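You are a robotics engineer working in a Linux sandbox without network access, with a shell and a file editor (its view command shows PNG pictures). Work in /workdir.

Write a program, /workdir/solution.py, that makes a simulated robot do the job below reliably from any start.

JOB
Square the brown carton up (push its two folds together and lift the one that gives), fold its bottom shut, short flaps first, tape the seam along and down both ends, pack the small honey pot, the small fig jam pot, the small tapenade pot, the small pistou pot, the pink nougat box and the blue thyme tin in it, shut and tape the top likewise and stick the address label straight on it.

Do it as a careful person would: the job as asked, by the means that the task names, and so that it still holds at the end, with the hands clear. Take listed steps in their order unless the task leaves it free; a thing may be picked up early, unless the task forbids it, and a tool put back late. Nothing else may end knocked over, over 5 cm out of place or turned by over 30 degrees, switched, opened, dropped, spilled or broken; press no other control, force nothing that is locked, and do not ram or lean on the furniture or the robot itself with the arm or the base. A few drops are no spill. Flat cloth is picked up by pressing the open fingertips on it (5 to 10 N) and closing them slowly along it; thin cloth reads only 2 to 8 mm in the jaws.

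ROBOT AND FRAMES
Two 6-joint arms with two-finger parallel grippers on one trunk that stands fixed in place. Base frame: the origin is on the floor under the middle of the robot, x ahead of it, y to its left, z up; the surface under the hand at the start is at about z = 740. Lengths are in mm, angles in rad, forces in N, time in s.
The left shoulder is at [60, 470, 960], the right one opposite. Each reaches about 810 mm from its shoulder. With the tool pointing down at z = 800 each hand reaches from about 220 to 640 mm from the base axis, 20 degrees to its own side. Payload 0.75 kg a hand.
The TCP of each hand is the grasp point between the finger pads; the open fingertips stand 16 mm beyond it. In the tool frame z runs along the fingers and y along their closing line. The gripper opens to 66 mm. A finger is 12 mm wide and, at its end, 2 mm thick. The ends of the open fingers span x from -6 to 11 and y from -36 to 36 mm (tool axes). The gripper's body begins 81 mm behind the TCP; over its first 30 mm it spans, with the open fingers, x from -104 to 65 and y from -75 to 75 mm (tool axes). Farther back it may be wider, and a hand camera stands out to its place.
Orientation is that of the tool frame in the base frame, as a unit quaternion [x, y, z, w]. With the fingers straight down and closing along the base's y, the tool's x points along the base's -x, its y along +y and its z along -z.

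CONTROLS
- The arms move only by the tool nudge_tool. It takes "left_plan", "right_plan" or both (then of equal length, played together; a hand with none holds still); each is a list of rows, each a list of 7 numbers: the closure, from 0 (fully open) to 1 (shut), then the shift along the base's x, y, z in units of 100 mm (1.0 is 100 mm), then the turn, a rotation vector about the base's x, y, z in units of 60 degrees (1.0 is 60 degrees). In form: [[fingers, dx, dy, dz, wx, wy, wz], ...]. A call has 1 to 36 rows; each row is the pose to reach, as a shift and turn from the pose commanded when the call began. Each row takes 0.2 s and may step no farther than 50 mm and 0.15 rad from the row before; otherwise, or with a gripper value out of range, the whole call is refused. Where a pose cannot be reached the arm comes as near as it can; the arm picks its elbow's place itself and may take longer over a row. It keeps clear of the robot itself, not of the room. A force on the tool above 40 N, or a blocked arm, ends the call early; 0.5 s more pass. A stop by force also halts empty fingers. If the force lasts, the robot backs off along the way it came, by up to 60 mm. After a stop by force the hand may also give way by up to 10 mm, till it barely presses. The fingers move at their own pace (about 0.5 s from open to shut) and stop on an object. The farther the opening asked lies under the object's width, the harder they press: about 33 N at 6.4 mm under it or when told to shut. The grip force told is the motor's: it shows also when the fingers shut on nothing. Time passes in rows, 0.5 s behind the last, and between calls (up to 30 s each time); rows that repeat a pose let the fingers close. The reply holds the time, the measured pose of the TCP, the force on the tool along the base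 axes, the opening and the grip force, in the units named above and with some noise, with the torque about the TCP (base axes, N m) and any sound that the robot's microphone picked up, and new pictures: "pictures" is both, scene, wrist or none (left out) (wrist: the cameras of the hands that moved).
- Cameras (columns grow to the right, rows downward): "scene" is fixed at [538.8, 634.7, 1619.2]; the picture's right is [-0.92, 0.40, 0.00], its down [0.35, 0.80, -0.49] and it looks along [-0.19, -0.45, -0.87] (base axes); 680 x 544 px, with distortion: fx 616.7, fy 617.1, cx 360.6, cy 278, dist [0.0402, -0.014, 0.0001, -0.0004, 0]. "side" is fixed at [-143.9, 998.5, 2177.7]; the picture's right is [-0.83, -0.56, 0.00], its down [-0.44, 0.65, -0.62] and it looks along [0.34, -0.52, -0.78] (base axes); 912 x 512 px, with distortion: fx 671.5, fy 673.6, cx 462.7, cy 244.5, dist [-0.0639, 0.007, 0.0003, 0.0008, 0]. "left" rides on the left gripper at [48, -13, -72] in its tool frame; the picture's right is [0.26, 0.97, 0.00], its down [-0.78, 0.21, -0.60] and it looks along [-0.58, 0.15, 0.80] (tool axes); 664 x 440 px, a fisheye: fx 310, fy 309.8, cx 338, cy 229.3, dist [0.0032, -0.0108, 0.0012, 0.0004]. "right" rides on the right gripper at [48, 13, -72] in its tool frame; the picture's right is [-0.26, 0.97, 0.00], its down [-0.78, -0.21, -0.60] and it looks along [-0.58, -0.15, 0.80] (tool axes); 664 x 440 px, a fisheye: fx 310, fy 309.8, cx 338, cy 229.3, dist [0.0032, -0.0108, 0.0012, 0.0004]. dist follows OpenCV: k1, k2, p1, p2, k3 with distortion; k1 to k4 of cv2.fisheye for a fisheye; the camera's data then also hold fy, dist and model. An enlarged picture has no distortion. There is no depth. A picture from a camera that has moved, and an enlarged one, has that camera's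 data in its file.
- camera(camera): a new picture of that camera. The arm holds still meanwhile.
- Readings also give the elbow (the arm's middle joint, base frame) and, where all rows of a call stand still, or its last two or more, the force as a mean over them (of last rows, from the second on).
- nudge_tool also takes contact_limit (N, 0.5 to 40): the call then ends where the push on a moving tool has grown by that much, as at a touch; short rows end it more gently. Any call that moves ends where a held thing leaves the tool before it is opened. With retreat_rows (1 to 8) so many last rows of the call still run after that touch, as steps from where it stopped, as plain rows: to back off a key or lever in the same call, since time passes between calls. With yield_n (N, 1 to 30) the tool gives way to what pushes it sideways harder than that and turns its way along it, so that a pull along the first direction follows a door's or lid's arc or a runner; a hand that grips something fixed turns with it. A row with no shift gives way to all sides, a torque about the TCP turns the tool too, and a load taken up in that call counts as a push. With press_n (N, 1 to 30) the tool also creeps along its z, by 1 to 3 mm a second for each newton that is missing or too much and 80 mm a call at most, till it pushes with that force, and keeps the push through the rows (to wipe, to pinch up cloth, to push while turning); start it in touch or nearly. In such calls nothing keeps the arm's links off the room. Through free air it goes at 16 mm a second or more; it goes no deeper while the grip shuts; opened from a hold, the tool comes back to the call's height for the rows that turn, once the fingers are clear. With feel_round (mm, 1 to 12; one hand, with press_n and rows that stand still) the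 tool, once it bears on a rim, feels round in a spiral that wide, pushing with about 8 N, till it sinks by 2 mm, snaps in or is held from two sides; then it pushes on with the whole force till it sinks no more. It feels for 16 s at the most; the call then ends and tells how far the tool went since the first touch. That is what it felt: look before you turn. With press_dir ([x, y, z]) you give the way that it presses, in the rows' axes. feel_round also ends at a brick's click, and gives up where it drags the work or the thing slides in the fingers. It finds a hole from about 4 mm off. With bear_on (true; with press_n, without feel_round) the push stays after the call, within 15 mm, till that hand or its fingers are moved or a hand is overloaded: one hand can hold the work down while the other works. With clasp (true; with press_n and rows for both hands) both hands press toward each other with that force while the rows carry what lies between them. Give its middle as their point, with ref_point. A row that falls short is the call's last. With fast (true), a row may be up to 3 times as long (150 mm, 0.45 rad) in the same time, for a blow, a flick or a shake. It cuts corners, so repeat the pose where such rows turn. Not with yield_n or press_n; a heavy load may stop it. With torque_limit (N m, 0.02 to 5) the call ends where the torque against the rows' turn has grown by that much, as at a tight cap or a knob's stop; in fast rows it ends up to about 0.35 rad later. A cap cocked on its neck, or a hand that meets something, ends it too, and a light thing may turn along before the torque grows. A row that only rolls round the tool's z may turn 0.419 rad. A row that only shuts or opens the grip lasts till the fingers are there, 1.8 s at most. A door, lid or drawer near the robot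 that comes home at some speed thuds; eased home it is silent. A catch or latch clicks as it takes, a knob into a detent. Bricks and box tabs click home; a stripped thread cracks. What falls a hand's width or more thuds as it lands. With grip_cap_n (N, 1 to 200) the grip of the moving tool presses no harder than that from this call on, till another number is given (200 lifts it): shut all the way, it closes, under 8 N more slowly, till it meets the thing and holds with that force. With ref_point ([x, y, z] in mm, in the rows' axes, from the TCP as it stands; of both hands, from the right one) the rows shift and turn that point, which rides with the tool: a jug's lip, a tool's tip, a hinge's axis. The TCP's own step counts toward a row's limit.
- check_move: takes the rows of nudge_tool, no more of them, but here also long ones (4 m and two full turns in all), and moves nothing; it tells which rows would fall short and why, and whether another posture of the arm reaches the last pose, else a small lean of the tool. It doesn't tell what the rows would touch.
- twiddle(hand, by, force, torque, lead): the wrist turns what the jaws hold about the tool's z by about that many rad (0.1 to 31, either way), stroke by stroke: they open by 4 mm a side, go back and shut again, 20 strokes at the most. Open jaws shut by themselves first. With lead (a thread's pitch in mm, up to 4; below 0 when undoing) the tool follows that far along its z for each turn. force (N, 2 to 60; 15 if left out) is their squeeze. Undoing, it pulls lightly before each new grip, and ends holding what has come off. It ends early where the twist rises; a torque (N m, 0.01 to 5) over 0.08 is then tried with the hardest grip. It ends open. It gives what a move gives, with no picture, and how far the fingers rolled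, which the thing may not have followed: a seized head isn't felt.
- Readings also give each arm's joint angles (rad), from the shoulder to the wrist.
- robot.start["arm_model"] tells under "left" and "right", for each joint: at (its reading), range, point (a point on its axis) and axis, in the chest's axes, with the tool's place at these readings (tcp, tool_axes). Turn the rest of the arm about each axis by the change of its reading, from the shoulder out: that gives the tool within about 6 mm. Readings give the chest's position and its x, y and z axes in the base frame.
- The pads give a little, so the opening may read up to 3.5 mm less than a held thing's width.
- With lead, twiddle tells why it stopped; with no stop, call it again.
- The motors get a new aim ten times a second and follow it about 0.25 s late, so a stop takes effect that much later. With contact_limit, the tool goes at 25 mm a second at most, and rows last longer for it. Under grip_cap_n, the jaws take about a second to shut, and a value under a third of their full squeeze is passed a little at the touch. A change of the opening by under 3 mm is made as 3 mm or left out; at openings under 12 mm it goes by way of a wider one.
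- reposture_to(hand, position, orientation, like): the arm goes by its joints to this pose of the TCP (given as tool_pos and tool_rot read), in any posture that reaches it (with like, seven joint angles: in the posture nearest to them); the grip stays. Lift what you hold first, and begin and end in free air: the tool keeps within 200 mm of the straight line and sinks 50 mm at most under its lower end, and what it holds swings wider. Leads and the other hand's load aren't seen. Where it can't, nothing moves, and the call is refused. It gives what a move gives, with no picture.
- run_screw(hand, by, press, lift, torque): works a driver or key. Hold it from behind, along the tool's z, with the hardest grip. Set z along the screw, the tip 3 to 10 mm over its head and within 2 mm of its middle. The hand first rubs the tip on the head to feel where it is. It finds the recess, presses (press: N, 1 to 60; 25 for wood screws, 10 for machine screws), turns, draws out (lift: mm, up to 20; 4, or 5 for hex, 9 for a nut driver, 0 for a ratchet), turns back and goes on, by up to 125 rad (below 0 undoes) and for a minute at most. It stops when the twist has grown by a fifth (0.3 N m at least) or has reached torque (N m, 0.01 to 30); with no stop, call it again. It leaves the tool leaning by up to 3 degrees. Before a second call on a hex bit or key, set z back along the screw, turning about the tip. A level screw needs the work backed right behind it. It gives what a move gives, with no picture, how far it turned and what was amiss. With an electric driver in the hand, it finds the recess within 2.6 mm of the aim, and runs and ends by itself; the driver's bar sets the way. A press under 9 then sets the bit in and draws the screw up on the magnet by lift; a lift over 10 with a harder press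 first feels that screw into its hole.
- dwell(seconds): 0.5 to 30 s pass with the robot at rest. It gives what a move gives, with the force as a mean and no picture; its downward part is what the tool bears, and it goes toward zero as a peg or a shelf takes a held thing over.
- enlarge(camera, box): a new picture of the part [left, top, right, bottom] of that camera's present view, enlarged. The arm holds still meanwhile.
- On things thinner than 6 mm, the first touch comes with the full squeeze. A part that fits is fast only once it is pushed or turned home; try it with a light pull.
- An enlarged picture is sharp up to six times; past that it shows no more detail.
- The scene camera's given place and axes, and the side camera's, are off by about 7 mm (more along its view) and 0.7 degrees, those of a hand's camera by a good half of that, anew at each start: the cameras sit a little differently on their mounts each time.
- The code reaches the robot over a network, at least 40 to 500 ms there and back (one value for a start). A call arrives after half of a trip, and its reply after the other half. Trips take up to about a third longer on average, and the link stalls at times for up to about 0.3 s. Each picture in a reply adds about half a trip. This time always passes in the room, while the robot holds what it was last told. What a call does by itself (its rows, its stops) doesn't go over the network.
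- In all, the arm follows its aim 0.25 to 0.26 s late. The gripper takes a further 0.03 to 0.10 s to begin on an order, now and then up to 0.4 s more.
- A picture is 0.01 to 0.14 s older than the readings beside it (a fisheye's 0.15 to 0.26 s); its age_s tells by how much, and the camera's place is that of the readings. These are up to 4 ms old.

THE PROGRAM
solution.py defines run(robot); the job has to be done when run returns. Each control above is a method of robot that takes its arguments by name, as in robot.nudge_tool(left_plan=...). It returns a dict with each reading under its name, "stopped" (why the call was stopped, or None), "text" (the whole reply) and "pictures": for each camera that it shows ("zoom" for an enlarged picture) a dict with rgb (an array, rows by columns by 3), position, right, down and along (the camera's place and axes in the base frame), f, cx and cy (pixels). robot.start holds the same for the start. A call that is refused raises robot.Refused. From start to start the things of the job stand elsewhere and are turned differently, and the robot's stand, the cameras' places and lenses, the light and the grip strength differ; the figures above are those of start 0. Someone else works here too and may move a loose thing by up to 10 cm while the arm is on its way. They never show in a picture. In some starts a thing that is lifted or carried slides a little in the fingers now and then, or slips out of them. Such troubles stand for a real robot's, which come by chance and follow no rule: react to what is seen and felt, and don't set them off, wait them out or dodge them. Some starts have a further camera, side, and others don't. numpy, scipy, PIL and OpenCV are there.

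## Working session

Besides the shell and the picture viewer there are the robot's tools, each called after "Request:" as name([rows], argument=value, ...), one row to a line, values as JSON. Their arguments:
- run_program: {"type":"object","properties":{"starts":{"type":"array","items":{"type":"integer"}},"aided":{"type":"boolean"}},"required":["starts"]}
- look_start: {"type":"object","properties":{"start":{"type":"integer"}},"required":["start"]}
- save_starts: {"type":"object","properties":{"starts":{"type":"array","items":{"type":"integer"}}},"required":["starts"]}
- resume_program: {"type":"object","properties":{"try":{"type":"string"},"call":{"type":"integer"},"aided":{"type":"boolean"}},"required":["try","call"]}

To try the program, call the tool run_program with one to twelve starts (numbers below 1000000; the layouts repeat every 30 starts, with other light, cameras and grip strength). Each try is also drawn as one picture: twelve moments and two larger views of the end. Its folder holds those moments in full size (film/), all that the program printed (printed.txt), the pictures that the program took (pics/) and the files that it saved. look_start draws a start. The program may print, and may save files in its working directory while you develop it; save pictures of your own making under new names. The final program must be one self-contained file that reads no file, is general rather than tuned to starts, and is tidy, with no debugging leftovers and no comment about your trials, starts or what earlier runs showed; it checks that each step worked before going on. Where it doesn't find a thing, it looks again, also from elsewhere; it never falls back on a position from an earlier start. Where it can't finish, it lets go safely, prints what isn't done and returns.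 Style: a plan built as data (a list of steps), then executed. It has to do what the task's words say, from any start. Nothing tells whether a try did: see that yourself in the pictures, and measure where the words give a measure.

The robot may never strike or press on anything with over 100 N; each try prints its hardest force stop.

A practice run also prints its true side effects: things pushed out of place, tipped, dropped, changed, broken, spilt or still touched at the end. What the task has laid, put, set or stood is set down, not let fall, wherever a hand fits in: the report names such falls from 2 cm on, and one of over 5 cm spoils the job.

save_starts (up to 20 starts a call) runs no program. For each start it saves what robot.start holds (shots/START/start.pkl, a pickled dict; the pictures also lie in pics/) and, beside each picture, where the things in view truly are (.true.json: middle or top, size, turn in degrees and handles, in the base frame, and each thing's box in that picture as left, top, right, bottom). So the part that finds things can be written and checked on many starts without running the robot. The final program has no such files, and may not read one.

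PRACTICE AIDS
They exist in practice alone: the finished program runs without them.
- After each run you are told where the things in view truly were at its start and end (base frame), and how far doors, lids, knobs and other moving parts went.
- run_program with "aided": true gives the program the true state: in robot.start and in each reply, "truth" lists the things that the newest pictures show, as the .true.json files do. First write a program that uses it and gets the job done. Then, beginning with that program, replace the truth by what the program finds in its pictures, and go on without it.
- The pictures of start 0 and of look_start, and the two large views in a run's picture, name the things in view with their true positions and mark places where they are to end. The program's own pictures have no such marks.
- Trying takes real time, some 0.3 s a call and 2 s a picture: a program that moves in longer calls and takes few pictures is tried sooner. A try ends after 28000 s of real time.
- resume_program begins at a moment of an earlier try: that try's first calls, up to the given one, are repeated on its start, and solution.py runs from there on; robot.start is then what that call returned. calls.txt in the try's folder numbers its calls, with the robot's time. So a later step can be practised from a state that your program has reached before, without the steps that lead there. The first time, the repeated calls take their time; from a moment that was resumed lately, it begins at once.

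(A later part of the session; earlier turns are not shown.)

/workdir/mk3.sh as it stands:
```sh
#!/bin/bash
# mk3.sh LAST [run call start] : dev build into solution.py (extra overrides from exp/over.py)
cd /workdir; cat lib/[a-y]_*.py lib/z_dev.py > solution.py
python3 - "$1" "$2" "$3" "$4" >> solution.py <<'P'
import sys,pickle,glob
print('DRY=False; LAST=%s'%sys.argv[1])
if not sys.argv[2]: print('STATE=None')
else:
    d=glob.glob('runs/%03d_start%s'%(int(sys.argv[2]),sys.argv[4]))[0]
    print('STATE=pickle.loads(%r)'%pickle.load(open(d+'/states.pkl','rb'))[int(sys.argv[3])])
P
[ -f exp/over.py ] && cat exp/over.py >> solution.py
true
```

Request:
resume_program(try="118_start10033", call=277, aided=true)

```text
start 10033: the program ran to its end; ended at 2456 s after 812 calls; force stops 0; side effects: none; picture: runs/121_start10033/film.png
truly, at the start (base frame, mm): brown carton middle [440.0, 125.0, 742.0], turned -90.0 degrees; small honey pot middle [346.0, 492.0, 769.0], turned -14.0 degrees; brown carton inside top [400.0, 125.0, 838.0], turned -90.0 degrees; small fig jam pot middle [432.0, 471.0, 769.0], turned -14.0 degrees; small tapenade pot middle [326.0, 413.0, 769.0], turned -14.0 degrees; small pistou pot middle [412.0, 391.0, 769.0], turned -14.0 degrees; pink nougat box middle [307.0, 333.0, 762.0], turned -14.0 degrees; blue thyme tin middle [392.0, 312.0, 765.0], turned -14.0 degrees; address label middle [492.0, -265.0, 815.0], turned -90.0 degrees; brown carton back bottom flap middle [346.0, -65.0, 752.0], turned to 0.0 degrees (shut 90.0, open 0.0); brown carton right bottom flap middle [350.0, -75.0, 745.0], turned to -0.0 degrees (shut 90.0, open 0.0); brown carton left bottom flap middle [350.0, 135.0, 749.0],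 turned to 0.0 degrees (shut 90.0, open 0.0); brown carton front bottom flap middle [346.0, 125.0, 742.0], turned to 0.0 degrees (shut 90.0, open 0.0); preserves board middle [369.0, 402.0, 744.0], turned -14.0 degrees; brown carton back wall middle [440.0, -65.0, 752.0], turned to 178.0 degrees (shut 90.0, open 0.0); brown carton right wall middle [440.0, -75.0, 745.0], turned to 2.0 degrees (shut 90.0, open 0.0)
truly, at the end (base frame, mm): brown carton middle [396.0, 171.0, 787.0], turned 0.0 degrees; small honey pot middle [469.0, 38.0, 768.0], turned -62.0 degrees; brown carton inside top [396.0, 74.0, 748.0], turned 0.0 degrees; small fig jam pot middle [468.0, 104.0, 768.0], turned 64.0 degrees; small tapenade pot middle [408.0, 35.0, 768.0], turned -61.0 degrees; small pistou pot middle [408.0, 112.0, 768.0], turned -39.0 degrees; pink nougat box middle [337.0, 43.0, 761.0], turned -92.0 degrees; blue thyme tin middle [340.0, 103.0, 764.0], turned -91.0 degrees; address label middle [492.0, -265.0, 815.0], turned -90.0 degrees; brown carton front top flap middle [396.0, 170.0, 881.0], turned to 1.1 degrees (shut 90.0, open 0.0); brown carton right top flap middle [504.0, 74.0, 877.0], turned to 1.0 degrees (shut 90.0, open 0.0); brown carton back top flap middle [401.0, -22.0, 881.0], turned to 0.1 degrees (shut 90.0, open 0.0); brown carton left top flap middle [291.0, 74.0, 877.0], turned to 0.0 degrees (shut 90.0, open 0.0); brown carton right wall middle [505.0, 74.0, 787.0], turned to 88.3 degrees (shut 90.0, open 0.0); brown carton left wall middle [291.0, 74.0, 787.0], turned to 88.3 degrees (shut 90.0, open 0.0); brown carton back wall middle [401.0, -23.0, 787.0], turned to 91.7 degrees (shut 90.0, open 0.0)
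truly, parts that move: brown carton back bottom flap turns from 90 (shut) to 0 (open) degrees: 0 at the start, -0.1 to 90.3 on the way, 90 at the end; brown carton right bottom flap turns from 90 (shut) to 0 (open) degrees: -0 at the start, -0 to 124.6 on the way, 89.8 at the end; brown carton left bottom flap turns from 90 (shut) to 0 (open) degrees: 0 at the start, 0 to 124.5 on the way, 89.8 at the end; brown carton front bottom flap turns from 90 (shut) to 0 (open) degrees: 0 at the start, -2.1 to 90.3 on the way, 90 at the end; brown carton back wall turns from 90 (shut) to 0 (open) degrees: 178 at the start, 45 to 178 on the way, 91.7 at the end; brown carton right wall turns from 90 (shut) to 0 (open) degrees: 2 at the start, 2 to 135 on the way, 88.3 at the end; brown carton back top flap turns from 90 (shut) to 0 (open) degrees: 0 at the start, -0.2 to 0.1 on the way, 0.1 at the end; brown carton left wall turns from 90 (shut) to 0 (open) degrees: 2 at the start, 2 to 135 on the way, 88.3 at the end
ne.

 TURN [566,483,764]t90 (tapenade pot unseen #654) <40#654 [502,522,761][0,0,-10]> grip[0,8,-7]>[0,7,-8] e-0.00/-0.00 <40#659 -> -> [566,501,764]t90 [0,10,0] #667

 TURN [566,501,764]t90 <40#670 [-1,0,0][0,10,0]> grip[0,-7,-8]>[4,-6,-7] e-0.01/-0.01 <40#675 [0,0,0][0,10,0]> -> [429,480,769]t0 [0,0,10] #683
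SHOVE right[398,78] 18#712 Could not pack the pistou pot: dropped [312,200,765]t90.
(pistou pot unseen #736) (pistou pot unseen #739) (pistou pot unseen #742) (pistou pot unseen #745) (pistou pot unseen #748) (pistou pot unseen #751) (pistou pot unseen #754) (pistou pot unseen #757) (pistou pot unseen #760) (pistou pot unseen #763) (pistou pot unseen #766) (pistou pot unseen #769) (pistou pot unseen #772) (pistou pot unseen #775) 
 TURN [312,200,765]t90 <40#778 -> <280#781 [0,1,8][-10,0,0]> <40#784 [0,0,0][-10,0,0]> SHOVE left[399,-28] grip[0,0,-10]>[0,0,-10] e-0.00/-0.00 <40#797 [0,0,0][-10,0,0]> #800 STOPPED Could not pack the pistou pot: a move was stopped: stopped in row 5 (left hand): the held thing left the tool; the commanded pose is now the measured one.

 TURN [315,189,765]t90 <40#812 -> <280#815 -> <280#818 -> <280#821 [-2,-1,8][-10,-1,0]> <40#824 [0,0,0][10,1,0]> grip[-7,0,-8]>[3,7,-7] e-0.00/-0.00 <40#829 [-1,0,0][-10,0,0]> -> [429,467,769]t0 [0,0,10] #836
SHOVE right[398,76] 19#865 Could not pack the nougat box: dropped [309,235,754]t0.

 TURN [309,235,754]t0 <40#893 [0,-1,0][0,0,10]> SHOVE left[394,-29] grip[0,0,-10]>[0,0,-10] e-0.00/-0.00 <40#908 [0,-1,0][0,0,10]> -> [430,473,762]t0 [0,0,10] #915
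SHOVE right[394,76] #936 STOPPED Could not pack the nougat box: a move was stopped: stopped in row 7 (left hand): the held thing left the tool; the commanded pose is now the measured one.
#958 STOPPED Could not pack the nougat box: a move was stopped: stopped in row 6 (left hand): the held thing left the tool; the commanded pose is now the measured one.
20#989 Could not pack the thyme tin: dropped [375,210,762]t90.
(thyme tin unseen #1014) (thyme tin unseen #1017) (thyme tin unseen #1020) (thyme tin unseen #1023) (thyme tin unseen #1026) (thyme tin unseen #1029) (thyme tin unseen #1032) 
 TURN [375,210,762]t90 <40#1035 -> <280#1038 [-1,3,8][8,6,0]> <40#1041 [0,0,0][8,6,0]> grip[3,-6,-8]>[6,-5,-7] e-0.02/-0.02 <40#1046 [1,0,0][8,6,0]> -> [539,479,771]t90 [-6,-8,0] #1054

 TURN [539,479,771]t90 <40#1057 [0,-1,0][-6,-8,0]> grip[4,6,-7]>[-4,-5,-8] e-0.00/-0.00 <40#1061 [1,-1,0][-7,-8,0]> -> [352,500,765]t0 [0,0,10] #1068
21#1089 [end] #1089 2455s
```

```bash
cd /workdir; head -c 3500 runs/121_start10033/printed.txt | sed -E 's/\([a-z ]+unseen #[0-9]+\) ?/./g'
```

```text
15#277 Could not pack the honey pot: dropped [392,435,769]t180.
.......
 TURN [392,435,769]t180 <40#322 -> .<280#325 [1,2,0][0,0,-10]> .<40#328 [0,0,0][0,0,-10]> grip[-1,-4,-9]>[4,-1,-9] e-0.13/-0.13 .<40#332 [0,1,0][0,0,-10]> -> [597,541,761]t180 [0,0,-10] #339

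 TURN [597,541,761]t180 .<40#342 [593,542,761][0,0,-10]> grip[5,-5,-7]>[2,-6,-8] e-0.00/-0.00 .<40#346 [591,543,761][0,0,-10]> -> [565,520,765]t90 [3,-10,0] #354

 TURN [565,520,765]t90 <40#357 [1,-1,0][2,-10,0]> grip[-2,6,-8]>[2,-7,-7] e-0.03/-0.03 <40#361 [0,-1,0][2,-10,0]> -> [344,500,769]t0 [0,0,10] #368
16#388 Could not pack the fig jam pot: dropped [486,291,765]t90.
.......
 TURN [486,291,765]t90 <40#433 -> <280#436 [-3,1,8][10,-2,0]> <40#439 [1,0,0][10,-3,0]> grip[0,0,-10]>[0,0,-10] e-0.00/-0.00 <40#443 [0,0,0][10,-2,0]> #446 STOPPED Could not pack the fig jam pot: a move was stopped: stopped in row 5 (left hand): the held thing left the tool; the commanded pose is now the measured one.

 TURN [496,327,765]t90 <40#458 -> <280#461 [-3,0,8][10,-1,0]> <40#464 [1,0,0][10,-3,0]> grip[0,0,-10]>[0,0,-10] e-0.00/-0.00 <40#468 [0,0,0][10,-3,0]> -> [565,482,765]t90 [-7,7,0] #476

 TURN [565,482,765]t90 <40#479 [0,0,0][-7,7,0]> grip[6,-5,-7]>[-4,-5,-8] e-0.00/-0.00 <40#483 [-1,1,0][7,-7,0]> -> [351,500,769]t0 [0,0,10] #490
17#510 Could not pack the tapenade pot: dropped [317,198,764]t90.
.......
 TURN [317,198,764]t90 <40#555 -> <280#558 [374,-39,8][0,10,0]> <40#562 -> <280#565 [165,-28,8][-10,-2,0]> <40#568 -> <280#572 -> <280#575 [-91,-85,8][0,-10,0]> <40#579 -> <280#584 [401,-84,8][10,3,0]> <280#587 [-92,90,8][-8,-7,0]> <40#590 -> <280#593 [-6,-1,8][-10,-2,0]> <40#596 [1,0,0][-10,0,0]> (carton off [4,-5,6,-1,1,0,0,1]) SHOVE left[404,-33] grip[0,0,-10]>[0,0,-10] e-0.00/-0.00 <40#611 [0,0,0][-10,0,0]> -> [565,479,765]t90 [-5,-9,0] #618

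 TURN [565,479,765]t90 <40#621 [0,0,0][5,9,0]> grip[0,0,-10]>[0,0,-10] e-0.00/-0.00 <40#625 [0,0,0][5,9,0]> -> [567,484,765]t90 [-9,5,0] #632

 TURN [567,484,765]t90 <40#635 [0,0,0][9,-5,0]> grip[0,0,-10]>[0,0,-10] e-0.00/-0.00 <40#639 [-1,0,0][9,-4,0]> #642 STOPPED Could not pack the tapenade pot: a move was stopped: stopped in row 6 (left hand): the held thing left the tool; the commanded pose is now the measured one.

 TURN [566,483,764]t90 .<40#654 [502,522,761][0,0,-10]> grip[0,8,-7]>[0,7,-8] e-0.00/-0.00 <40#659 -> -> [566,501,764]t90 [0,10,0] #667

 TURN [566,501,764]t90 <40#670 [-1,0,0][0,10,0]> grip[0,-7,-8]>[4,-6,-7] e-0.01/-0.01 <40#675 [0,0,0][0,10,0]> -> [429,480,769]t0 [0,0,10] #683
SHOVE right[398,78] 18#712 Could not pack the pistou pot: dropped [312,200,765]t90.
.........(p
```

```bash
cd /workdir; export OMP_NUM_THREADS=1; rm exp/over.py; ./mk3.sh 99; timeout 560 python3 dry3.py 0 4 16 19 22 25 27 29 2>&1 | cut -c1-220 | tail -30
```

```text
sim 960 s, cpu 36 s
9 r card 8 0:-1 4:-1 16:-1 19:-1 22:-1 #136 
13 r feeder 1 16:5 #203 
15 l tapenade pot 1 4:6 #230 
19 l LIMIT 1 25:-1 #311 [[23,8,136,9,21,107],[23,16,137,15,13,101]]
19 l board 8 0:2 16:2 19:2 25:2 27:2 #311 
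20 l board 8 0:8 16:8 19:8 25:8 27:8 #332 
23 l LIMIT 8 0:0 16:0 19:0 25:0 27:0 #360 [[33,47,41,17,81,32],[33,47,48,17,75,30]]
27 r card 8 0:-6 16:-6 19:-6 25:-6 27:-6 #431 
29 r feeder 8 0:-1 16:-1 19:-1 25:-1 27:-1 #482 
```

```bash
cd /workdir; cat lib/[a-y]_*.py > solution.py; cp solution.py old/solution122.py; cp -r lib old/lib122; python3 -m pyflakes solution.py 2>&1 | head -5; diff old/solution116.py solution.py
```

```text
python3.13: No module named pyflakes
358c358
<         return -(np.maximum(0, .4 - margins) ** 2).sum()
---
>         return -(np.maximum(0, .4 - margins) ** 2).sum() - (margins[0] < .06)
1338a1339
> BY_GOODS, BY_GUN = vec(398, 75), vec(400, -28)  # where it is packed, and where its top is taped
1830c1831,1832
<         end = self.carton.at(*spot, CARD / 2 - SHORT_RIM)
---
>         def end():
>             return self.carton.at(*spot, CARD / 2 - SHORT_RIM)
1833c1835
<             self.find(f'the packed {name}', lambda view: place_good(view, name, end, span, end[2]), 'left', self.carton.middle, 110, 82, 300)
---
>             self.find(f'the packed {name}', lambda view: place_good(view, name, end(), span, end()[2]), 'left', self.carton.middle, 110, 82, 300)
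1839c1841,1843
<         self.fetch(name, end, grips)
---
>         self.stand_up(name)
>         self.shove('right', BY_GOODS, 30)
>         self.fetch(name, end(), grips)
1865c1869
<         return [down, above, *[(above[0] + t * (over[0] - above[0]) + 25 * Z, expm(t * turn) @ before) for t in np.linspace(0, 1, 7)], over, put]
---
>         return [above, down, above, *[(above[0] + t * (over[0] - above[0]) + 25 * Z, expm(t * turn) @ before) for t in np.linspace(0, 1, 7)], over, put]
1898c1902,1903
<             return self.ease_with(name, self.carrying(middle, before, end, yaw @ after)[1:]) + further
---
>             way = self.carrying(middle, before, end, yaw @ after)
>             return self.ease_with(name, way) + self.ease_with(name, way[-5:]) / 2 + further
1912c1917,1920
<             _, before, after, width, turned = self.turning_grip(name, middle, lying)
---
>             worth, before, after, width, turned = self.turning_grip(name, middle, lying)
>             if worth < -.08 and 0 < middle[1] - self.carton.middle[1] < WIDE + 120:
>                 self.shove('left', BY_GUN, 55)
>                 _, before, after, width, turned = self.turning_grip(name, middle, lying)
1914c1922
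<             self.travel('left', *[(*w[:2], 0) for w in self.carrying(middle, before, end, yaw @ after)[1:]])
---
>             self.travel('left', *[(*w[:2], 0) for w in self.carrying(middle, before, end, yaw @ after)])
1922c1930
<         self.go(left=way[1::-1], step=8)
---
>         self.go(left=way[:2], step=8)
1925c1933
<             self.go(left=way[1:-1], step=20)
---
>             self.go(left=way[2:-1], step=20)
1930c1938
<                 self.go(left=way[np.argmin([norm(w[0] - arm.goal[0]) for w in way])::-1], step=15)
---
>                 self.go(left=way[1 + np.argmin([norm(w[0] - arm.goal[0]) for w in way[1:]]):0:-1], step=15)
1938c1946
<         """The place of one of the goods. If it is not seen standing on the board, it is sought and turned till it does."""
---
>         """Find one of the goods. If it is not seen standing on the board, it is sought and turned till it does."""
1942c1950
<                     return self.goods[name]
---
>                     return
1962c1970
<         place = self.stand_up(name)
---
>         place = self.goods[name]
2097c2105
<     ('push it toward the goods', 'shove', dict(hand='right', place=vec(398, 75), slope=30)),
---
>     ('push it toward the goods', 'shove', dict(hand='right', place=BY_GOODS, slope=30)),
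2104c2112
<     ('push it back if it has been shifted', 'shove', dict(hand='right', place=vec(398, 75), slope=30)),
---
>     ('push it back if it has been shifted', 'shove', dict(hand='right', place=BY_GOODS, slope=30)),
2109c2117
<     ('push the carton toward the tape gun', 'shove', dict(hand='left', place=vec(400, -28), slope=13)),
---
>     ('push the carton toward the tape gun', 'shove', dict(hand='left', place=BY_GUN, slope=13)),
```

Request:
run_program(starts=[11026,11028,11029,11031,11032,11033,11035,11036,11037,11039])

```text
start 11026: the program ran to its end; ended at 1057 s after 581 calls; force stops 0; side effects: none; picture: runs/122_start11026/film.png
truly, at the start (base frame, mm): brown carton middle [357.0, 73.0, 742.0], turned -86.0 degrees; small honey pot middle [375.0, 470.0, 769.0], turned -14.0 degrees; brown carton inside top [318.0, 70.0, 838.0], turned -86.0 degrees; small fig jam pot middle [461.0, 449.0, 769.0], turned -14.0 degrees; small tapenade pot middle [355.0, 391.0, 769.0], turned -14.0 degrees; small pistou pot middle [440.0, 369.0, 769.0], turned -14.0 degrees; pink nougat box middle [335.0, 312.0, 762.0], turned -14.0 degrees; blue thyme tin middle [420.0, 290.0, 765.0], turned -14.0 degrees; address label middle [431.0, -306.0, 815.0], turned -84.0 degrees; brown carton left wall middle [357.0, 83.0, 749.0], turned to 2.0 degrees (shut 90.0, open 0.0); brown carton back wall middle [370.0, -117.0, 752.0], turned to 178.0 degrees (shut 90.0, open 0.0); brown carton left bottom flap middle [267.0, 77.0, 749.0], turned to 0.0 degrees (shut 90.0, open 0.0); brown carton front bottom flap middle [264.0, 66.0, 742.0], turned to 0.0 degrees (shut 90.0, open 0.0); brown carton left top flap middle [446.0, 89.0, 749.0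], turned to 0.0 degrees (shut 90.0, open 0.0); brown carton front top flap middle [451.0, 79.0, 742.0], turned to 0.0 degrees (shut 90.0, open 0.0); brown carton back bottom flap middle [277.0, -123.0, 752.0], turned to 0.0 degrees (shut 90.0, open 0.0)
truly, at the end (base frame, mm): brown carton middle [404.0, 62.0, 787.0], turned 1.0 degrees; small honey pot middle [482.0, -69.0, 768.0], turned -114.0 degrees; brown carton inside top [406.0, -35.0, 748.0], turned 1.0 degrees; small fig jam pot middle [479.0, -5.0, 768.0], turned -52.0 degrees; small tapenade pot middle [420.0, -77.0, 768.0], turned -6.0 degrees; small pistou pot middle [429.0, 3.0, 768.0], turned -33.0 degrees; pink nougat box middle [345.0, -68.0, 761.0], turned -94.0 degrees; blue thyme tin middle [349.0, -8.0, 764.0], turned -90.0 degrees; address label middle [409.0, 3.0, 835.0], turned -89.0 degrees; label feeder middle [459.0, -303.0, 777.0], turned -84.0 degrees; preserves board middle [398.0, 380.0, 744.0], turned -14.0 degrees; red tape gun middle [424.0, -450.0, 769.0], turned 2.0 degrees; brown carton back wall middle [415.0, -132.0, 787.0], turned to 92.0 degrees (shut 90.0, open 0.0); brown carton back top flap middle [414.0, -83.0, 833.0], turned to 90.2 degrees (shut 90.0, open 0.0); brown carton left top flap middle [351.0, -35.0, 829.0], turned to 90.0 degrees (shut 90.0, open 0.0); brown carton front top flap middle [405.0, 14.0, 833.0], turned to 90.2 degrees (shut 90.0, open 0.0)
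truly, parts that move: brown carton left wall turns from 90 (shut) to 0 (open) degrees: 2 at the start, 2 to 135 on the way, 88 at the end; brown carton back wall turns from 90 (shut) to 0 (open) degrees: 178 at the start, 45 to 178 on the way, 92 at the end; brown carton left bottom flap turns from 90 (shut) to 0 (open) degrees: 0 at the start, 0 to 124.5 on the way, 89.8 at the end; brown carton front bottom flap turns from 90 (shut) to 0 (open) degrees: 0 at the start, -1.2 to 90.4 on the way, 90 at the end; brown carton left top flap turns from 90 (shut) to 0 (open) degrees: 0 at the start, 0 to 108 on the way, 90 at the end; brown carton front top flap turns from 90 (shut) to 0 (open) degrees: 0 at the start, -14.7 to 90.3 on the way, 90.2 at the end; brown carton back bottom flap turns from 90 (shut) to 0 (open) degrees: 0 at the start, -0.1 to 90.3 on the way, 90 at the end; brown carton right bottom flap turns from 90 (shut) to 0 (open) degrees: -0 at the start, -0 to 123.5 on the way, 89.8 at the end
The carton is packed, taped and labelled.

start 11028: the program ran to its end; ended at 473 s after 319 calls; force stops 0; side effects: none; picture: runs/122_start11028/film.png
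truly, at the start (base frame, mm): brown carton middle [434.0, 68.0, 742.0], turned -80.0 degrees; small honey pot middle [392.0, 293.0, 769.0], turned 122.0 degrees; brown carton inside top [396.0, 61.0, 838.0], turned -80.0 degrees; small fig jam pot middle [346.0, 368.0, 769.0], turned 122.0 degrees; small tapenade pot middle [462.0, 336.0, 769.0], turned 122.0 degrees; small pistou pot middle [415.0, 411.0, 769.0], turned 122.0 degrees; pink nougat box middle [531.0, 379.0, 762.0], turned 122.0 degrees; blue thyme tin middle [485.0, 454.0, 765.0], turned 122.0 degrees; address label middle [457.0, -307.0, 815.0], turned -86.0 degrees; brown carton left bottom flap middle [344.0, 62.0, 749.0], turned to 0.0 degrees (shut 90.0, open 0.0); brown carton front bottom flap middle [342.0, 52.0, 742.0], turned to 0.0 degrees (shut 90.0, open 0.0); brown carton left wall middle [433.0, 78.0, 749.0], turned to 2.0 degrees (shut 90.0, open 0.0); brown carton back bottom flap middle [375.0, -135.0, 752.0], turned to 0.0 degrees (shut 90.0, open 0.0); brown carton right bottom flap middle [381.0, -145.0, 745.0], turned to -0.0 degrees (shut 90.0, open 0.0); preserves board middle [438.0, 373.0, 744.0], turned 122.0 degrees; brown carton back wall middle [468.0, -119.0, 752.0], turned to 178.0 degrees (shut 90.0, open 0.0)
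truly, at the end (base frame, mm): brown carton middle [424.0, -135.0, 845.0], turned 155.0 degrees; small honey pot middle [392.0, 293.0, 769.0], turned 122.0 degrees; brown carton inside top [323.0, -131.0, 817.0], turned 155.0 degrees; small fig jam pot middle [346.0, 368.0, 769.0], turned 122.0 degrees; small tapenade pot middle [462.0, 336.0, 769.0], turned 122.0 degrees; small pistou pot middle [415.0, 411.0, 769.0], turned 122.0 degrees; pink nougat box middle [531.0, 379.0, 762.0], turned 122.0 degrees; blue thyme tin middle [485.0, 454.0, 765.0], turned 122.0 degrees; address label middle [457.0, -307.0, 815.0], turned -86.0 degrees; brown carton right bottom flap middle [270.0, -162.0, 947.0], turned to -0.0 degrees (shut 90.0, open 0.0); brown carton front bottom flap middle [383.0, -219.0, 845.0], turned to 0.9 degrees (shut 90.0, open 0.0); brown carton right wall middle [309.0, -80.0, 947.0], turned to 73.3 degrees (shut 90.0, open 0.0); label feeder middle [485.0, -305.0, 777.0], turned -86.0 degrees; preserves board middle [438.0, 373.0, 744.0], turned 122.0 degrees; red tape gun middle [413.0, -459.0, 769.0], turned 4.0 degrees; brown carton back bottom flap middle [208.0, -137.0, 844.0], turned to 0.1 degrees (shut 90.0, open 0.0)
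truly, parts that move: brown carton left bottom flap turns from 90 (shut) to 0 (open) degrees: 0 at the start, 0 to 1.1 on the way, 0.8 at the end; brown carton front bottom flap turns from 90 (shut) to 0 (open) degrees: 0 at the start, 0 to 1.2 on the way, 0.9 at the end; brown carton left wall turns from 90 (shut) to 0 (open) degrees: 2 at the start, 2 to 135 on the way, 93 at the end; brown carton back bottom flap turns from 90 (shut) to 0 (open) degrees: 0 at the start, 0 to 0.1 on the way, 0.1 at the end; brown carton right bottom flap turns from 90 (shut) to 0 (open) degrees: -0 at the start, -0.6 to -0 on the way, -0 at the end; brown carton back wall turns from 90 (shut) to 0 (open) degrees: 178 at the start, 45 to 178 on the way, 106.7 at the end; brown carton back top flap turns from 90 (shut) to 0 (open) degrees: 0 at the start, 0 to 0.1 on the way, 0.1 at the end; brown carton left top flap turns from 90 (shut) to 0 (open) degrees: 0 at the start, 0 to 0 on the way, 0 at the end
Could not square the carton up: the carton is not to be seen.
Could not square the carton up: the carton is not to be seen.
Could not square the carton up: the carton is not to be seen.
Could not square the carton up: the carton is not to be seen.
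Could not square the carton up: the carton is not to be seen.
Not done: square the carton up; stand it on its top; fold the short bottom flaps; turn the seam away from the robot; fold the long bottom flaps; take the tape gun; tape the bottom; put the tape gun back; turn to the top; lay the carton on its end wall; stand it on its bottom; push it toward the goods; pack the honey pot; pack the fig jam pot; pack the tapenade pot; pack the pistou pot; pack the nougat box; pack the thyme tin; push it back if it has been shifted; bend the left top flap out of the way; fold the short top flaps; push the carton toward the tape gun; fold the long top flaps; take the tape gun; tape the top; put the tape gun back; stick the label on; take the hands away

start 11029: the program ran to its end; ended at 1231 s after 598 calls; force stops 0; side effects: none; picture: runs/122_start11029/film.png
truly, at the start (base frame, mm): brown carton middle [421.0, 94.0, 742.0], turned -81.0 degrees; small honey pot middle [502.0, 315.0, 769.0], turned 172.0 degrees; brown carton inside top [382.0, 88.0, 838.0], turned -81.0 degrees; small fig jam pot middle [415.0, 326.0, 769.0], turned 172.0 degrees; small tapenade pot middle [513.0, 396.0, 769.0], turned 172.0 degrees; small pistou pot middle [426.0, 408.0, 769.0], turned 172.0 degrees; pink nougat box middle [524.0, 477.0, 762.0], turned 172.0 degrees; blue thyme tin middle [437.0, 489.0, 765.0], turned 172.0 degrees; address label middle [498.0, -314.0, 815.0], turned -90.0 degrees; brown carton back bottom flap middle [358.0, -108.0, 752.0], turned to 0.0 degrees (shut 90.0, open 0.0); brown carton left bottom flap middle [331.0, 91.0, 749.0], turned to 0.0 degrees (shut 90.0, open 0.0); brown carton front bottom flap middle [329.0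, 80.0, 742.0], turned to 0.0 degrees (shut 90.0, open 0.0); brown carton back wall middle [450.0, -93.0, 752.0], turned to 178.0 degrees (shut 90.0, open 0.0); brown carton left wall middle [420.0, 104.0, 749.0], turned to 2.0 degrees (shut 90.0, open 0.0); preserves board middle [469.0, 402.0, 744.0], turned 172.0 degrees; brown carton left top flap middle [509.0, 118.0, 749.0], turned to 0.0 degrees (shut 90.0, open 0.0)
truly, at the end (base frame, mm): brown carton middle [399.0, 66.0, 787.0], turned 1.0 degrees; small honey pot middle [474.0, -63.0, 768.0], turned 30.0 degrees; brown carton inside top [401.0, -30.0, 748.0], turned 1.0 degrees; small fig jam pot middle [473.0, 1.0, 768.0], turned 175.0 degrees; small tapenade pot middle [419.0, -69.0, 768.0], turned -151.0 degrees; small pistou pot middle [417.0, 7.0, 768.0], turned 174.0 degrees; pink nougat box middle [346.0, -62.0, 761.0], turned -90.0 degrees; blue thyme tin middle [347.0, -4.0, 764.0], turned 90.0 degrees; address label middle [401.0, 8.0, 835.0], turned -89.0 degrees; red tape gun middle [417.0, -451.0, 769.0], turned 0.0 degrees; preserves board middle [469.0, 402.0, 744.0], turned 172.0 degrees; label feeder middle [526.0, -314.0, 777.0], turned -90.0 degrees; brown carton back wall middle [409.0, -127.0, 787.0], turned to 92.0 degrees (shut 90.0, open 0.0); brown carton back top flap middle [408.0, -79.0, 833.0], turned to 90.2 degrees (shut 90.0, open 0.0); brown carton left top flap middle [345.0, -30.0, 829.0], turned to 90.0 degrees (shut 90.0, open 0.0); brown carton front top flap middle [400.0, 18.0, 833.0], turned to 90.2 degrees (shut 90.0, open 0.0)
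truly, parts that move: brown carton back bottom flap turns from 90 (shut) to 0 (open) degrees: 0 at the start, -0.1 to 90.3 on the way, 90 at the end; brown carton left bottom flap turns from 90 (shut) to 0 (open) degrees: 0 at the start, 0 to 124.9 on the way, 89.8 at the end; brown carton front bottom flap turns from 90 (shut) to 0 (open) degrees: 0 at the start, -1.7 to 90.3 on the way, 90 at the end; brown carton back wall turns from 90 (shut) to 0 (open) degrees: 178 at the start, 45 to 178 on the way, 92 at the end; brown carton left wall turns from 90 (shut) to 0 (open) degrees: 2 at the start, 2 to 135 on the way, 88 at the end; brown carton left top flap turns from 90 (shut) to 0 (open) degrees: 0 at the start, 0 to 106.8 on the way, 90 at the end; brown carton back top flap turns from 90 (shut) to 0 (open) degrees: 0 at the start, -0.9 to 90.3 on the way, 90.2 at the end; brown carton front top flap turns from 90 (shut) to 0 (open) degrees: 0 at the start, -14.8 to 90.3 on the way, 90.2 at the end
Could not pack the honey pot: the honey pot is not where it was.
The carton is packed, taped and labelled.

start 11031: the program ran to its end; ended at 1010 s after 563 calls; force stops 0; side effects: none; picture: runs/122_start11031/film.png
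truly, at the start (base frame, mm): brown carton middle [431.0, 132.0, 742.0], turned -97.0 degrees; small honey pot middle [534.0, 410.0, 769.0], turned -104.0 degrees; brown carton inside top [392.0, 137.0, 838.0], turned -97.0 degrees; small fig jam pot middle [513.0, 324.0, 769.0], turned -104.0 degrees; small tapenade pot middle [454.0, 429.0, 769.0], turned -104.0 degrees; small pistou pot middle [433.0, 344.0, 769.0], turned -104.0 degrees; pink nougat box middle [374.0, 448.0, 762.0], turned -104.0 degrees; blue thyme tin middle [354.0, 363.0, 765.0], turned -104.0 degrees; address label middle [482.0, -257.0, 815.0], turned -91.0 degrees; brown carton back bottom flap middle [315.0, -45.0, 752.0], turned to 0.0 degrees (shut 90.0, open 0.0); brown carton right bottom flap middle [318.0, -56.0, 745.0], turned to -0.0 degrees (shut 90.0, open 0.0); brown carton left bottom flap middle [343.0, 153.0, 749.0], turned to 0.0 degrees (shut 90.0, open 0.0); brown carton front bottom flap middle [338.0, 143.0, 742.0], turned to 0.0 degrees (shut 90.0, open 0.0); brown carton back wall middle [408.0, -57.0, 752.0], turned to 178.0 degrees (shut 90.0, open 0.0); brown carton right wall middle [407.0, -67.0, 745.0], turned to 2.0 degrees (shut 90.0, open 0.0); brown carton left wall middle [432.0, 142.0, 749.0], turned to 2.0 degrees (shut 90.0, open 0.0)
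truly, at the end (base frame, mm): brown carton middle [400.0, 62.0, 787.0], turned 1.0 degrees; small honey pot middle [478.0, -68.0, 768.0], turned -143.0 degrees; brown carton inside top [402.0, -35.0, 748.0], turned 1.0 degrees; small fig jam pot middle [476.0, 1.0, 768.0], turned -81.0 degrees; small tapenade pot middle [414.0, -74.0, 768.0], turned -115.0 degrees; small pistou pot middle [415.0, 5.0, 768.0], turned -81.0 degrees; pink nougat box middle [346.0, -65.0, 761.0], turned -89.0 degrees; blue thyme tin middle [342.0, -7.0, 764.0], turned -89.0 degrees; address label middle [406.0, 1.0, 835.0], turned -89.0 degrees; red tape gun middle [453.0, -404.0, 769.0], turned 3.0 degrees; preserves board middle [444.0, 386.0, 744.0], turned -104.0 degrees; label feeder middle [510.0, -258.0, 777.0], turned -91.0 degrees; brown carton back wall middle [410.0, -132.0, 787.0], turned to 92.0 degrees (shut 90.0, open 0.0); brown carton back top flap middle [409.0, -84.0, 833.0], turned to 90.1 degrees (shut 90.0, open 0.0); brown carton left top flap middle [347.0, -35.0, 829.0], turned to 90.0 degrees (shut 90.0, open 0.0); brown carton front top flap middle [401.0, 14.0, 833.0], turned to 90.2 degrees (shut 90.0, open 0.0)
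truly, parts that move: brown carton back bottom flap turns from 90 (shut) to 0 (open) degrees: 0 at the start, 0 to 90.3 on the way, 90 at the end; brown carton right bottom flap turns from 90 (shut) to 0 (open) degrees: -0 at the start, -0 to 123.6 on the way, 89.8 at the end; brown carton left bottom flap turns from 90 (shut) to 0 (open) degrees: 0 at the start, 0 to 125.1 on the way, 89.8 at the end; brown carton front bottom flap turns from 90 (shut) to 0 (open) degrees: 0 at the start, -2 to 90.3 on the way, 90 at the end; brown carton back wall turns from 90 (shut) to 0 (open) degrees: 178 at the start, 45 to 178 on the way, 92 at the end; brown carton right wall turns from 90 (shut) to 0 (open) degrees: 2 at the start, 2 to 135 on the way, 88 at the end; brown carton left wall turns from 90 (shut) to 0 (open) degrees: 2 at the start, 2 to 135 on the way, 88 at the end; brown carton back top flap turns from 90 (shut) to 0 (open) degrees: 0 at the start, -0.1 to 90.3 on the way, 90.1 at the end
The carton is packed, taped and labelled.

start 11032: the program ran to its end; ended at 1031 s after 578 calls; force stops 0; side effects: none; picture: runs/122_start11032/film.png
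truly, at the start (base frame, mm): brown carton middle [451.0, 119.0, 742.0], turned -99.0 degrees; small honey pot middle [547.0, 390.0, 769.0], turned -134.0 degrees; brown carton inside top [412.0, 125.0, 838.0], turned -99.0 degrees; small fig jam pot middle [486.0, 327.0, 769.0], turned -134.0 degrees; small tapenade pot middle [488.0, 447.0, 769.0], turned -134.0 degrees; small pistou pot middle [427.0, 384.0, 769.0], turned -134.0 degrees; pink nougat box middle [428.0, 504.0, 762.0], turned -134.0 degrees; blue thyme tin middle [367.0, 440.0, 765.0], turned -134.0 degrees; address label middle [518.0, -257.0, 815.0], turned -91.0 degrees; brown carton back bottom flap middle [328.0, -54.0, 752.0], turned to 0.0 degrees (shut 90.0, open 0.0); brown carton back wall middle [421.0, -69.0, 752.0], turned to 178.0 degrees (shut 90.0, open 0.0); brown carton front bottom flap middle [359.0, 134.0, 742.0], turned to 0.0 degrees (shut 90.0, open 0.0); brown carton left bottom flap middle [364.0, 143.0, 749.0], turned to 0.0 degrees (shut 90.0, open 0.0); preserves board middle [457.0, 415.0, 744.0], turned -134.0 degrees; brown carton left wall middle [453.0, 129.0, 749.0], turned to 2.0 degrees (shut 90.0, open 0.0); brown carton back top flap middle [514.0, -84.0, 752.0], turned to 0.0 degrees (shut 90.0, open 0.0)
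truly, at the end (base frame, mm): brown carton middle [394.0, 65.0, 787.0], turned 1.0 degrees; small honey pot middle [470.0, -68.0, 768.0], turned 127.0 degrees; brown carton inside top [395.0, -32.0, 748.0], turned 1.0 degrees; small fig jam pot middle [465.0, -4.0, 768.0], turned 148.0 degrees; small tapenade pot middle [409.0, -73.0, 768.0], turned -143.0 degrees; small pistou pot middle [410.0, 1.0, 768.0], turned -173.0 degrees; pink nougat box middle [340.0, -64.0, 761.0], turned -88.0 degrees; blue thyme tin middle [337.0, -8.0, 764.0], turned -89.0 degrees; address label middle [397.0, 5.0, 835.0], turned -89.0 degrees; red tape gun middle [438.0, -399.0, 769.0], turned 0.0 degrees; preserves board middle [457.0, 415.0, 744.0], turned -134.0 degrees; brown carton back wall middle [403.0, -129.0, 787.0], turned to 92.0 degrees (shut 90.0, open 0.0); label feeder middle [546.0, -258.0, 777.0], turned -91.0 degrees; brown carton back top flap middle [402.0, -81.0, 833.0], turned to 90.1 degrees (shut 90.0, open 0.0); brown carton left top flap middle [340.0, -31.0, 829.0], turned to 90.0 degrees (shut 90.0, open 0.0); brown carton front top flap middle [395.0, 16.0, 833.0], turned to 90.2 degrees (shut 90.0, open 0.0)
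truly, parts that move: brown carton back bottom flap turns from 90 (shut) to 0 (open) degrees: 0 at the start, -0.1 to 90.3 on the way, 90 at the end; brown carton back wall turns from 90 (shut) to 0 (open) degrees: 178 at the start, 45 to 178 on the way, 92 at the end; brown carton front bottom flap turns from 90 (shut) to 0 (open) degrees: 0 at the start, -2.3 to 90.3 on the way, 90 at the end; brown carton left bottom flap turns from 90 (shut) to 0 (open) degrees: 0 at the start, 0 to 125 on the way, 89.8 at the end; brown carton left wall turns from 90 (shut) to 0 (open) degrees: 2 at the start, 2 to 135 on the way, 88 at the end; brown carton back top flap turns from 90 (shut) to 0 (open) degrees: 0 at the start, -0.5 to 90.3 on the way, 90.1 at the end; brown carton front top flap turns from 90 (shut) to 0 (open) degrees: 0 at the start, -14.7 to 90.3 on the way, 90.2 at the end; brown carton left top flap turns from 90 (shut) to 0 (open) degrees: 0 at the start, 0 to 105 on the way, 90 at the end
Could not pack the tapenade pot: the tapenade pot is not where it was.
The carton is packed, taped and labelled.

start 11033: the program ran to its end; ended at 1240 s after 606 calls; force stops 0; side effects: none; picture: runs/122_start11033/film.png
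truly, at the start (base frame, mm): brown carton middle [440.0, 125.0, 742.0], turned -90.0 degrees; small honey pot middle [445.0, 290.0, 769.0], turned -177.0 degrees; brown carton inside top [400.0, 125.0, 838.0], turned -90.0 degrees; small fig jam pot middle [358.0, 286.0, 769.0], turned -177.0 degrees; small tapenade pot middle [441.0, 372.0, 769.0], turned -177.0 degrees; small pistou pot middle [353.0, 367.0, 769.0], turned -177.0 degrees; pink nougat box middle [437.0, 454.0, 762.0], turned -177.0 degrees; blue thyme tin middle [349.0, 449.0, 765.0], turned -177.0 degrees; address label middle [492.0, -265.0, 815.0], turned -90.0 degrees; brown carton back bottom flap middle [346.0, -65.0, 752.0], turned to 0.0 degrees (shut 90.0, open 0.0); brown carton left bottom flap middle [350.0, 135.0, 749.0], turned to 0.0 degrees (shut 90.0, open 0.0); brown carton front bottom flap middle [346.0, 125.0, 742.0], turned to 0.0 degrees (shut 90.0, open 0.0); brown carton right bottom flap middle [350.0, -75.0, 745.0], turned to -0.0 degrees (shut 90.0, open 0.0); brown carton back wall middle [440.0, -65.0, 752.0], turned to 178.0 degrees (shut 90.0, open 0.0); brown carton left wall middle [440.0, 135.0, 749.0], turned to 2.0 degrees (shut 90.0, open 0.0); brown carton right wall middle [440.0, -75.0, 745.0], turned to 2.0 degrees (shut 90.0, open 0.0)
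truly, at the end (base frame, mm): brown carton middle [402.0, 66.0, 787.0], turned 1.0 degrees; small honey pot middle [474.0, -68.0, 768.0], turned 143.0 degrees; brown carton inside top [403.0, -31.0, 748.0], turned 1.0 degrees; small fig jam pot middle [472.0, 1.0, 768.0], turned -155.0 degrees; small tapenade pot middle [419.0, -72.0, 768.0], turned -138.0 degrees; pink nougat box middle [350.0, -62.0, 761.0], turned -88.0 degrees; address label middle [402.0, 8.0, 835.0], turned -89.0 degrees; preserves board middle [397.0, 370.0, 744.0], turned -177.0 degrees; red tape gun middle [443.0, -398.0, 769.0], turned 2.0 degrees; label feeder middle [520.0, -265.0, 777.0], turned -90.0 degrees; brown carton back wall middle [410.0, -128.0, 787.0], turned to 92.0 degrees (shut 90.0, open 0.0); brown carton back top flap middle [410.0, -80.0, 833.0], turned to 90.2 degrees (shut 90.0, open 0.0); brown carton left top flap middle [347.0, -30.0, 829.0], turned to 90.0 degrees (shut 90.0, open 0.0); brown carton front top flap middle [402.0, 18.0, 833.0], turned to 90.2 degrees (shut 90.0, open 0.0); brown carton right top flap middle [464.0, -32.0, 829.0], turned to 90.0 degrees (shut 90.0, open 0.0); brown carton back bottom flap middle [410.0, -80.0, 742.0], turned to 90.0 degrees (shut 90.0, open 0.0)
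truly, parts that move: brown carton back bottom flap turns from 90 (shut) to 0 (open) degrees: 0 at the start, 0 to 90.3 on the way, 90 at the end; brown carton left bottom flap turns from 90 (shut) to 0 (open) degrees: 0 at the start, 0 to 125.2 on the way, 89.8 at the end; brown carton front bottom flap turns from 90 (shut) to 0 (open) degrees: 0 at the start, -1.8 to 90.3 on the way, 90 at the end; brown carton right bottom flap turns from 90 (shut) to 0 (open) degrees: -0 at the start, -0 to 122.8 on the way, 89.8 at the end; brown carton back wall turns from 90 (shut) to 0 (open) degrees: 178 at the start, 45 to 178 on the way, 92 at the end; brown carton left wall turns from 90 (shut) to 0 (open) degrees: 2 at the start, 2 to 135 on the way, 88 at the end; brown carton right wall turns from 90 (shut) to 0 (open) degrees: 2 at the start, 2 to 135 on the way, 88 at the end; brown carton back top flap turns from 90 (shut) to 0 (open) degrees: 0 at the start, -0.2 to 90.3 on the way, 90.2 at the end
Could not pack the tapenade pot: a move was stopped: stopped in row 6 (left hand): the held thing left the tool; the commanded pose is now the measured one.
Could not take the tape gun: a move was stopped: stopped in row 11 (right hand): the held thing left the tool; the commanded pose is now the measured one.
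The carton is packed, taped and labelled.

start 11035: the program ran to its end; ended at 1113 s after 564 calls; force stops 0; side effects: none; picture: runs/122_start11035/film.png
truly, at the start (base frame, mm): brown carton middle [408.0, 107.0, 742.0], turned -75.0 degrees; small honey pot middle [357.0, 478.0, 769.0], turned 1.0 degrees; brown carton inside top [370.0, 97.0, 838.0], turned -75.0 degrees; small fig jam pot middle [445.0, 479.0, 769.0], turned 1.0 degrees; small tapenade pot middle [358.0, 396.0, 769.0], turned 1.0 degrees; small pistou pot middle [446.0, 397.0, 769.0], turned 1.0 degrees; pink nougat box middle [360.0, 314.0, 762.0], turned 1.0 degrees; blue thyme tin middle [448.0, 315.0, 765.0], turned 1.0 degrees; address label middle [509.0, -304.0, 815.0], turned -92.0 degrees; brown carton left bottom flap middle [319.0, 94.0, 749.0], turned to 0.0 degrees (shut 90.0, open 0.0); brown carton front bottom flap middle [318.0, 83.0, 742.0], turned to 0.0 degrees (shut 90.0, open 0.0); brown carton left wall middle [406.0, 117.0, 749.0], turned to 2.0 degrees (shut 90.0, open 0.0); brown carton back bottom flap middle [367.0, -100.0, 752.0], turned to 0.0 degrees (shut 90.0, open 0.0); preserves board middle [402.0, 397.0, 744.0], turned 1.0 degrees; brown carton back wall middle [457.0, -76.0, 752.0], turned to 178.0 degrees (shut 90.0, open 0.0); brown carton left top flap middle [492.0, 141.0, 749.0], turned to 0.0 degrees (shut 90.0, open 0.0)
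truly, at the end (base frame, mm): brown carton middle [396.0, 64.0, 787.0], turned 1.0 degrees; small honey pot middle [471.0, -67.0, 768.0], turned -119.0 degrees; brown carton inside top [397.0, -33.0, 748.0], turned 1.0 degrees; small fig jam pot middle [465.0, -3.0, 768.0], turned -58.0 degrees; small tapenade pot middle [408.0, -74.0, 768.0], turned 8.0 degrees; small pistou pot middle [408.0, 3.0, 768.0], turned -38.0 degrees; pink nougat box middle [337.0, -65.0, 761.0], turned -90.0 degrees; blue thyme tin middle [337.0, -6.0, 764.0], turned -89.0 degrees; address label middle [401.0, 5.0, 835.0], turned -90.0 degrees; preserves board middle [402.0, 397.0, 744.0], turned 1.0 degrees; red tape gun middle [456.0, -454.0, 769.0], turned 1.0 degrees; label feeder middle [537.0, -304.0, 777.0], turned -92.0 degrees; brown carton back wall middle [404.0, -129.0, 787.0], turned to 92.0 degrees (shut 90.0, open 0.0); brown carton back top flap middle [404.0, -81.0, 833.0], turned to 90.1 degrees (shut 90.0, open 0.0); brown carton left top flap middle [341.0, -32.0, 829.0], turned to 90.0 degrees (shut 90.0, open 0.0); brown carton front top flap middle [396.0, 16.0, 833.0], turned to 90.2 degrees (shut 90.0, open 0.0)
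truly, parts that move: brown carton left bottom flap turns from 90 (shut) to 0 (open) degrees: 0 at the start, 0 to 124.7 on the way, 89.8 at the end; brown carton front bottom flap turns from 90 (shut) to 0 (open) degrees: 0 at the start, -1.6 to 90.3 on the way, 90 at the end; brown carton left wall turns from 90 (shut) to 0 (open) degrees: 2 at the start, 2 to 135 on the way, 88 at the end; brown carton back bottom flap turns from 90 (shut) to 0 (open) degrees: 0 at the start, 0 to 90.3 on the way, 90 at the end; brown carton back wall turns from 90 (shut) to 0 (open) degrees: 178 at the start, 45 to 178 on the way, 92 at the end; brown carton left top flap turns from 90 (shut) to 0 (open) degrees: 0 at the start, 0 to 107.8 on the way, 90 at the end; brown carton back top flap turns from 90 (shut) to 0 (open) degrees: 0 at the start, -1.1 to 90.3 on the way, 90.1 at the end; brown carton right bottom flap turns from 90 (shut) to 0 (open) degrees: -0 at the start, -0 to 124.6 on the way, 89.8 at the end
The carton is packed, taped and labelled.

start 11036: the program ran to its end; ended at 1070 s after 561 calls; force stops 0; side effects: none; picture: runs/122_start11036/film.png
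truly, at the start (base frame, mm): brown carton middle [391.0, 127.0, 742.0], turned -91.0 degrees; small honey pot middle [511.0, 495.0, 769.0], turned -41.0 degrees; brown carton inside top [351.0, 128.0, 838.0], turned -91.0 degrees; small fig jam pot middle [577.0, 437.0, 769.0], turned -41.0 degrees; small tapenade pot middle [457.0, 433.0, 769.0], turned -41.0 degrees; small pistou pot middle [523.0, 375.0, 769.0], turned -41.0 degrees; pink nougat box middle [403.0, 371.0, 762.0], turned -41.0 degrees; blue thyme tin middle [470.0, 313.0, 765.0], turned -41.0 degrees; address label middle [487.0, -255.0, 815.0], turned -88.0 degrees; brown carton left bottom flap middle [301.0, 139.0, 749.0], turned to 0.0 degrees (shut 90.0, open 0.0); brown carton front bottom flap middle [297.0, 129.0, 742.0], turned to 0.0 degrees (shut 90.0, open 0.0); brown carton back bottom flap middle [294.0, -61.0, 752.0], turned to 0.0 degrees (shut 90.0, open 0.0); brown carton right bottom flap middle [298.0, -72.0, 745.0], turned to -0.0 degrees (shut 90.0, open 0.0); brown carton left wall middle [391.0, 137.0, 749.0], turned to 2.0 degrees (shut 90.0, open 0.0); brown carton back wall middle [388.0, -63.0, 752.0], turned to 178.0 degrees (shut 90.0, open 0.0); brown carton right wall middle [388.0, -73.0, 745.0], turned to 2.0 degrees (shut 90.0, open 0.0)
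truly, at the end (base frame, mm): brown carton middle [397.0, 65.0, 787.0], turned 1.0 degrees; small honey pot middle [476.0, -68.0, 768.0], turned -120.0 degrees; brown carton inside top [398.0, -32.0, 748.0], turned 1.0 degrees; small fig jam pot middle [470.0, 1.0, 768.0], turned -39.0 degrees; small tapenade pot middle [412.0, -73.0, 768.0], turned 10.0 degrees; small pistou pot middle [413.0, 5.0, 768.0], turned -38.0 degrees; pink nougat box middle [338.0, -65.0, 761.0], turned -90.0 degrees; blue thyme tin middle [338.0, -4.0, 764.0], turned -89.0 degrees; address label middle [399.0, 7.0, 835.0], turned -90.0 degrees; red tape gun middle [425.0, -401.0, 769.0], turned -2.0 degrees; label feeder middle [515.0, -254.0, 777.0], turned -88.0 degrees; preserves board middle [490.0, 404.0, 744.0], turned -41.0 degrees; brown carton back wall middle [405.0, -129.0, 787.0], turned to 92.0 degrees (shut 90.0, open 0.0); brown carton back top flap middle [405.0, -81.0, 833.0], turned to 90.1 degrees (shut 90.0, open 0.0); brown carton left top flap middle [342.0, -31.0, 829.0], turned to 90.0 degrees (shut 90.0, open 0.0); brown carton front top flap middle [397.0, 16.0, 833.0], turned to 90.2 degrees (shut 90.0, open 0.0)
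truly, parts that move: brown carton left bottom flap turns from 90 (shut) to 0 (open) degrees: 0 at the start, 0 to 124.8 on the way, 89.8 at the end; brown carton front bottom flap turns from 90 (shut) to 0 (open) degrees: 0 at the start, -3.1 to 90.3 on the way, 90 at the end; brown carton back bottom flap turns from 90 (shut) to 0 (open) degrees: 0 at the start, -0.1 to 90.3 on the way, 90 at the end; brown carton right bottom flap turns from 90 (shut) to 0 (open) degrees: -0 at the start, -0 to 124.3 on the way, 89.8 at the end; brown carton left wall turns from 90 (shut) to 0 (open) degrees: 2 at the start, 2 to 135 on the way, 88 at the end; brown carton back wall turns from 90 (shut) to 0 (open) degrees: 178 at the start, 45 to 178 on the way, 92 at the end; brown carton right wall turns from 90 (shut) to 0 (open) degrees: 2 at the start, 2 to 135 on the way, 88 at the end; brown carton back top flap turns from 90 (shut) to 0 (open) degrees: 0 at the start, -0.6 to 90.3 on the way, 90.1 at the end
The carton is packed, taped and labelled.

start 11037: the program ran to its end; ended at 1254 s after 566 calls; force stops 0; side effects: none; picture: runs/122_start11037/film.png
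truly, at the start (base frame, mm): brown carton middle [398.0, 152.0, 742.0], turned -67.0 degrees; small honey pot middle [430.0, 390.0, 769.0], turned 105.0 degrees; brown carton inside top [361.0, 136.0, 838.0], turned -67.0 degrees; small fig jam pot middle [407.0, 475.0, 769.0], turned 105.0 degrees; small tapenade pot middle [509.0, 411.0, 769.0], turned 105.0 degrees; small pistou pot middle [487.0, 496.0, 769.0], turned 105.0 degrees; pink nougat box middle [589.0, 432.0, 762.0], turned 105.0 degrees; blue thyme tin middle [566.0, 517.0, 765.0], turned 105.0 degrees; address label middle [492.0, -265.0, 815.0], turned -90.0 degrees; brown carton left bottom flap middle [311.0, 126.0, 749.0], turned to 0.0 degrees (shut 90.0, open 0.0); brown carton back bottom flap middle [384.0, -60.0, 752.0], turned to 0.0 degrees (shut 90.0, open 0.0); brown carton front bottom flap middle [311.0, 116.0, 742.0], turned to 0.0 degrees (shut 90.0, open 0.0); brown carton right bottom flap middle [392.0, -67.0, 745.0], turned to -0.0 degrees (shut 90.0, open 0.0); brown carton left wall middle [394.0, 161.0, 749.0], turned to 2.0 degrees (shut 90.0, open 0.0); brown carton back wall middle [471.0, -23.0, 752.0], turned to 178.0 degrees (shut 90.0, open 0.0); brown carton right wall middle [475.0, -33.0, 745.0], turned to 2.0 degrees (shut 90.0, open 0.0)
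truly, at the end (base frame, mm): brown carton middle [401.0, 61.0, 787.0], turned 1.0 degrees; small honey pot middle [479.0, -78.0, 768.0], turned 26.0 degrees; brown carton inside top [402.0, -35.0, 748.0], turned 1.0 degrees; small fig jam pot middle [470.0, 0.0, 768.0], turned 87.0 degrees; small tapenade pot middle [418.0, -82.0, 768.0], turned 22.0 degrees; small pistou pot middle [410.0, -1.0, 768.0], turned 106.0 degrees; pink nougat box middle [342.0, -65.0, 761.0], turned -89.0 degrees; blue thyme tin middle [340.0, -12.0, 764.0], turned 91.0 degrees; address label middle [403.0, 1.0, 835.0], turned -89.0 degrees; red tape gun middle [443.0, -397.0, 769.0], turned 1.0 degrees; label feeder middle [520.0, -265.0, 777.0], turned -90.0 degrees; brown carton back wall middle [410.0, -132.0, 787.0], turned to 92.0 degrees (shut 90.0, open 0.0); brown carton back top flap middle [409.0, -84.0, 833.0], turned to 90.1 degrees (shut 90.0, open 0.0); preserves board middle [498.0, 453.0, 744.0], turned 105.0 degrees; brown carton left top flap middle [347.0, -35.0, 829.0], turned to 90.0 degrees (shut 90.0, open 0.0); brown carton front top flap middle [401.0, 13.0, 833.0], turned to 90.2 degrees (shut 90.0, open 0.0)
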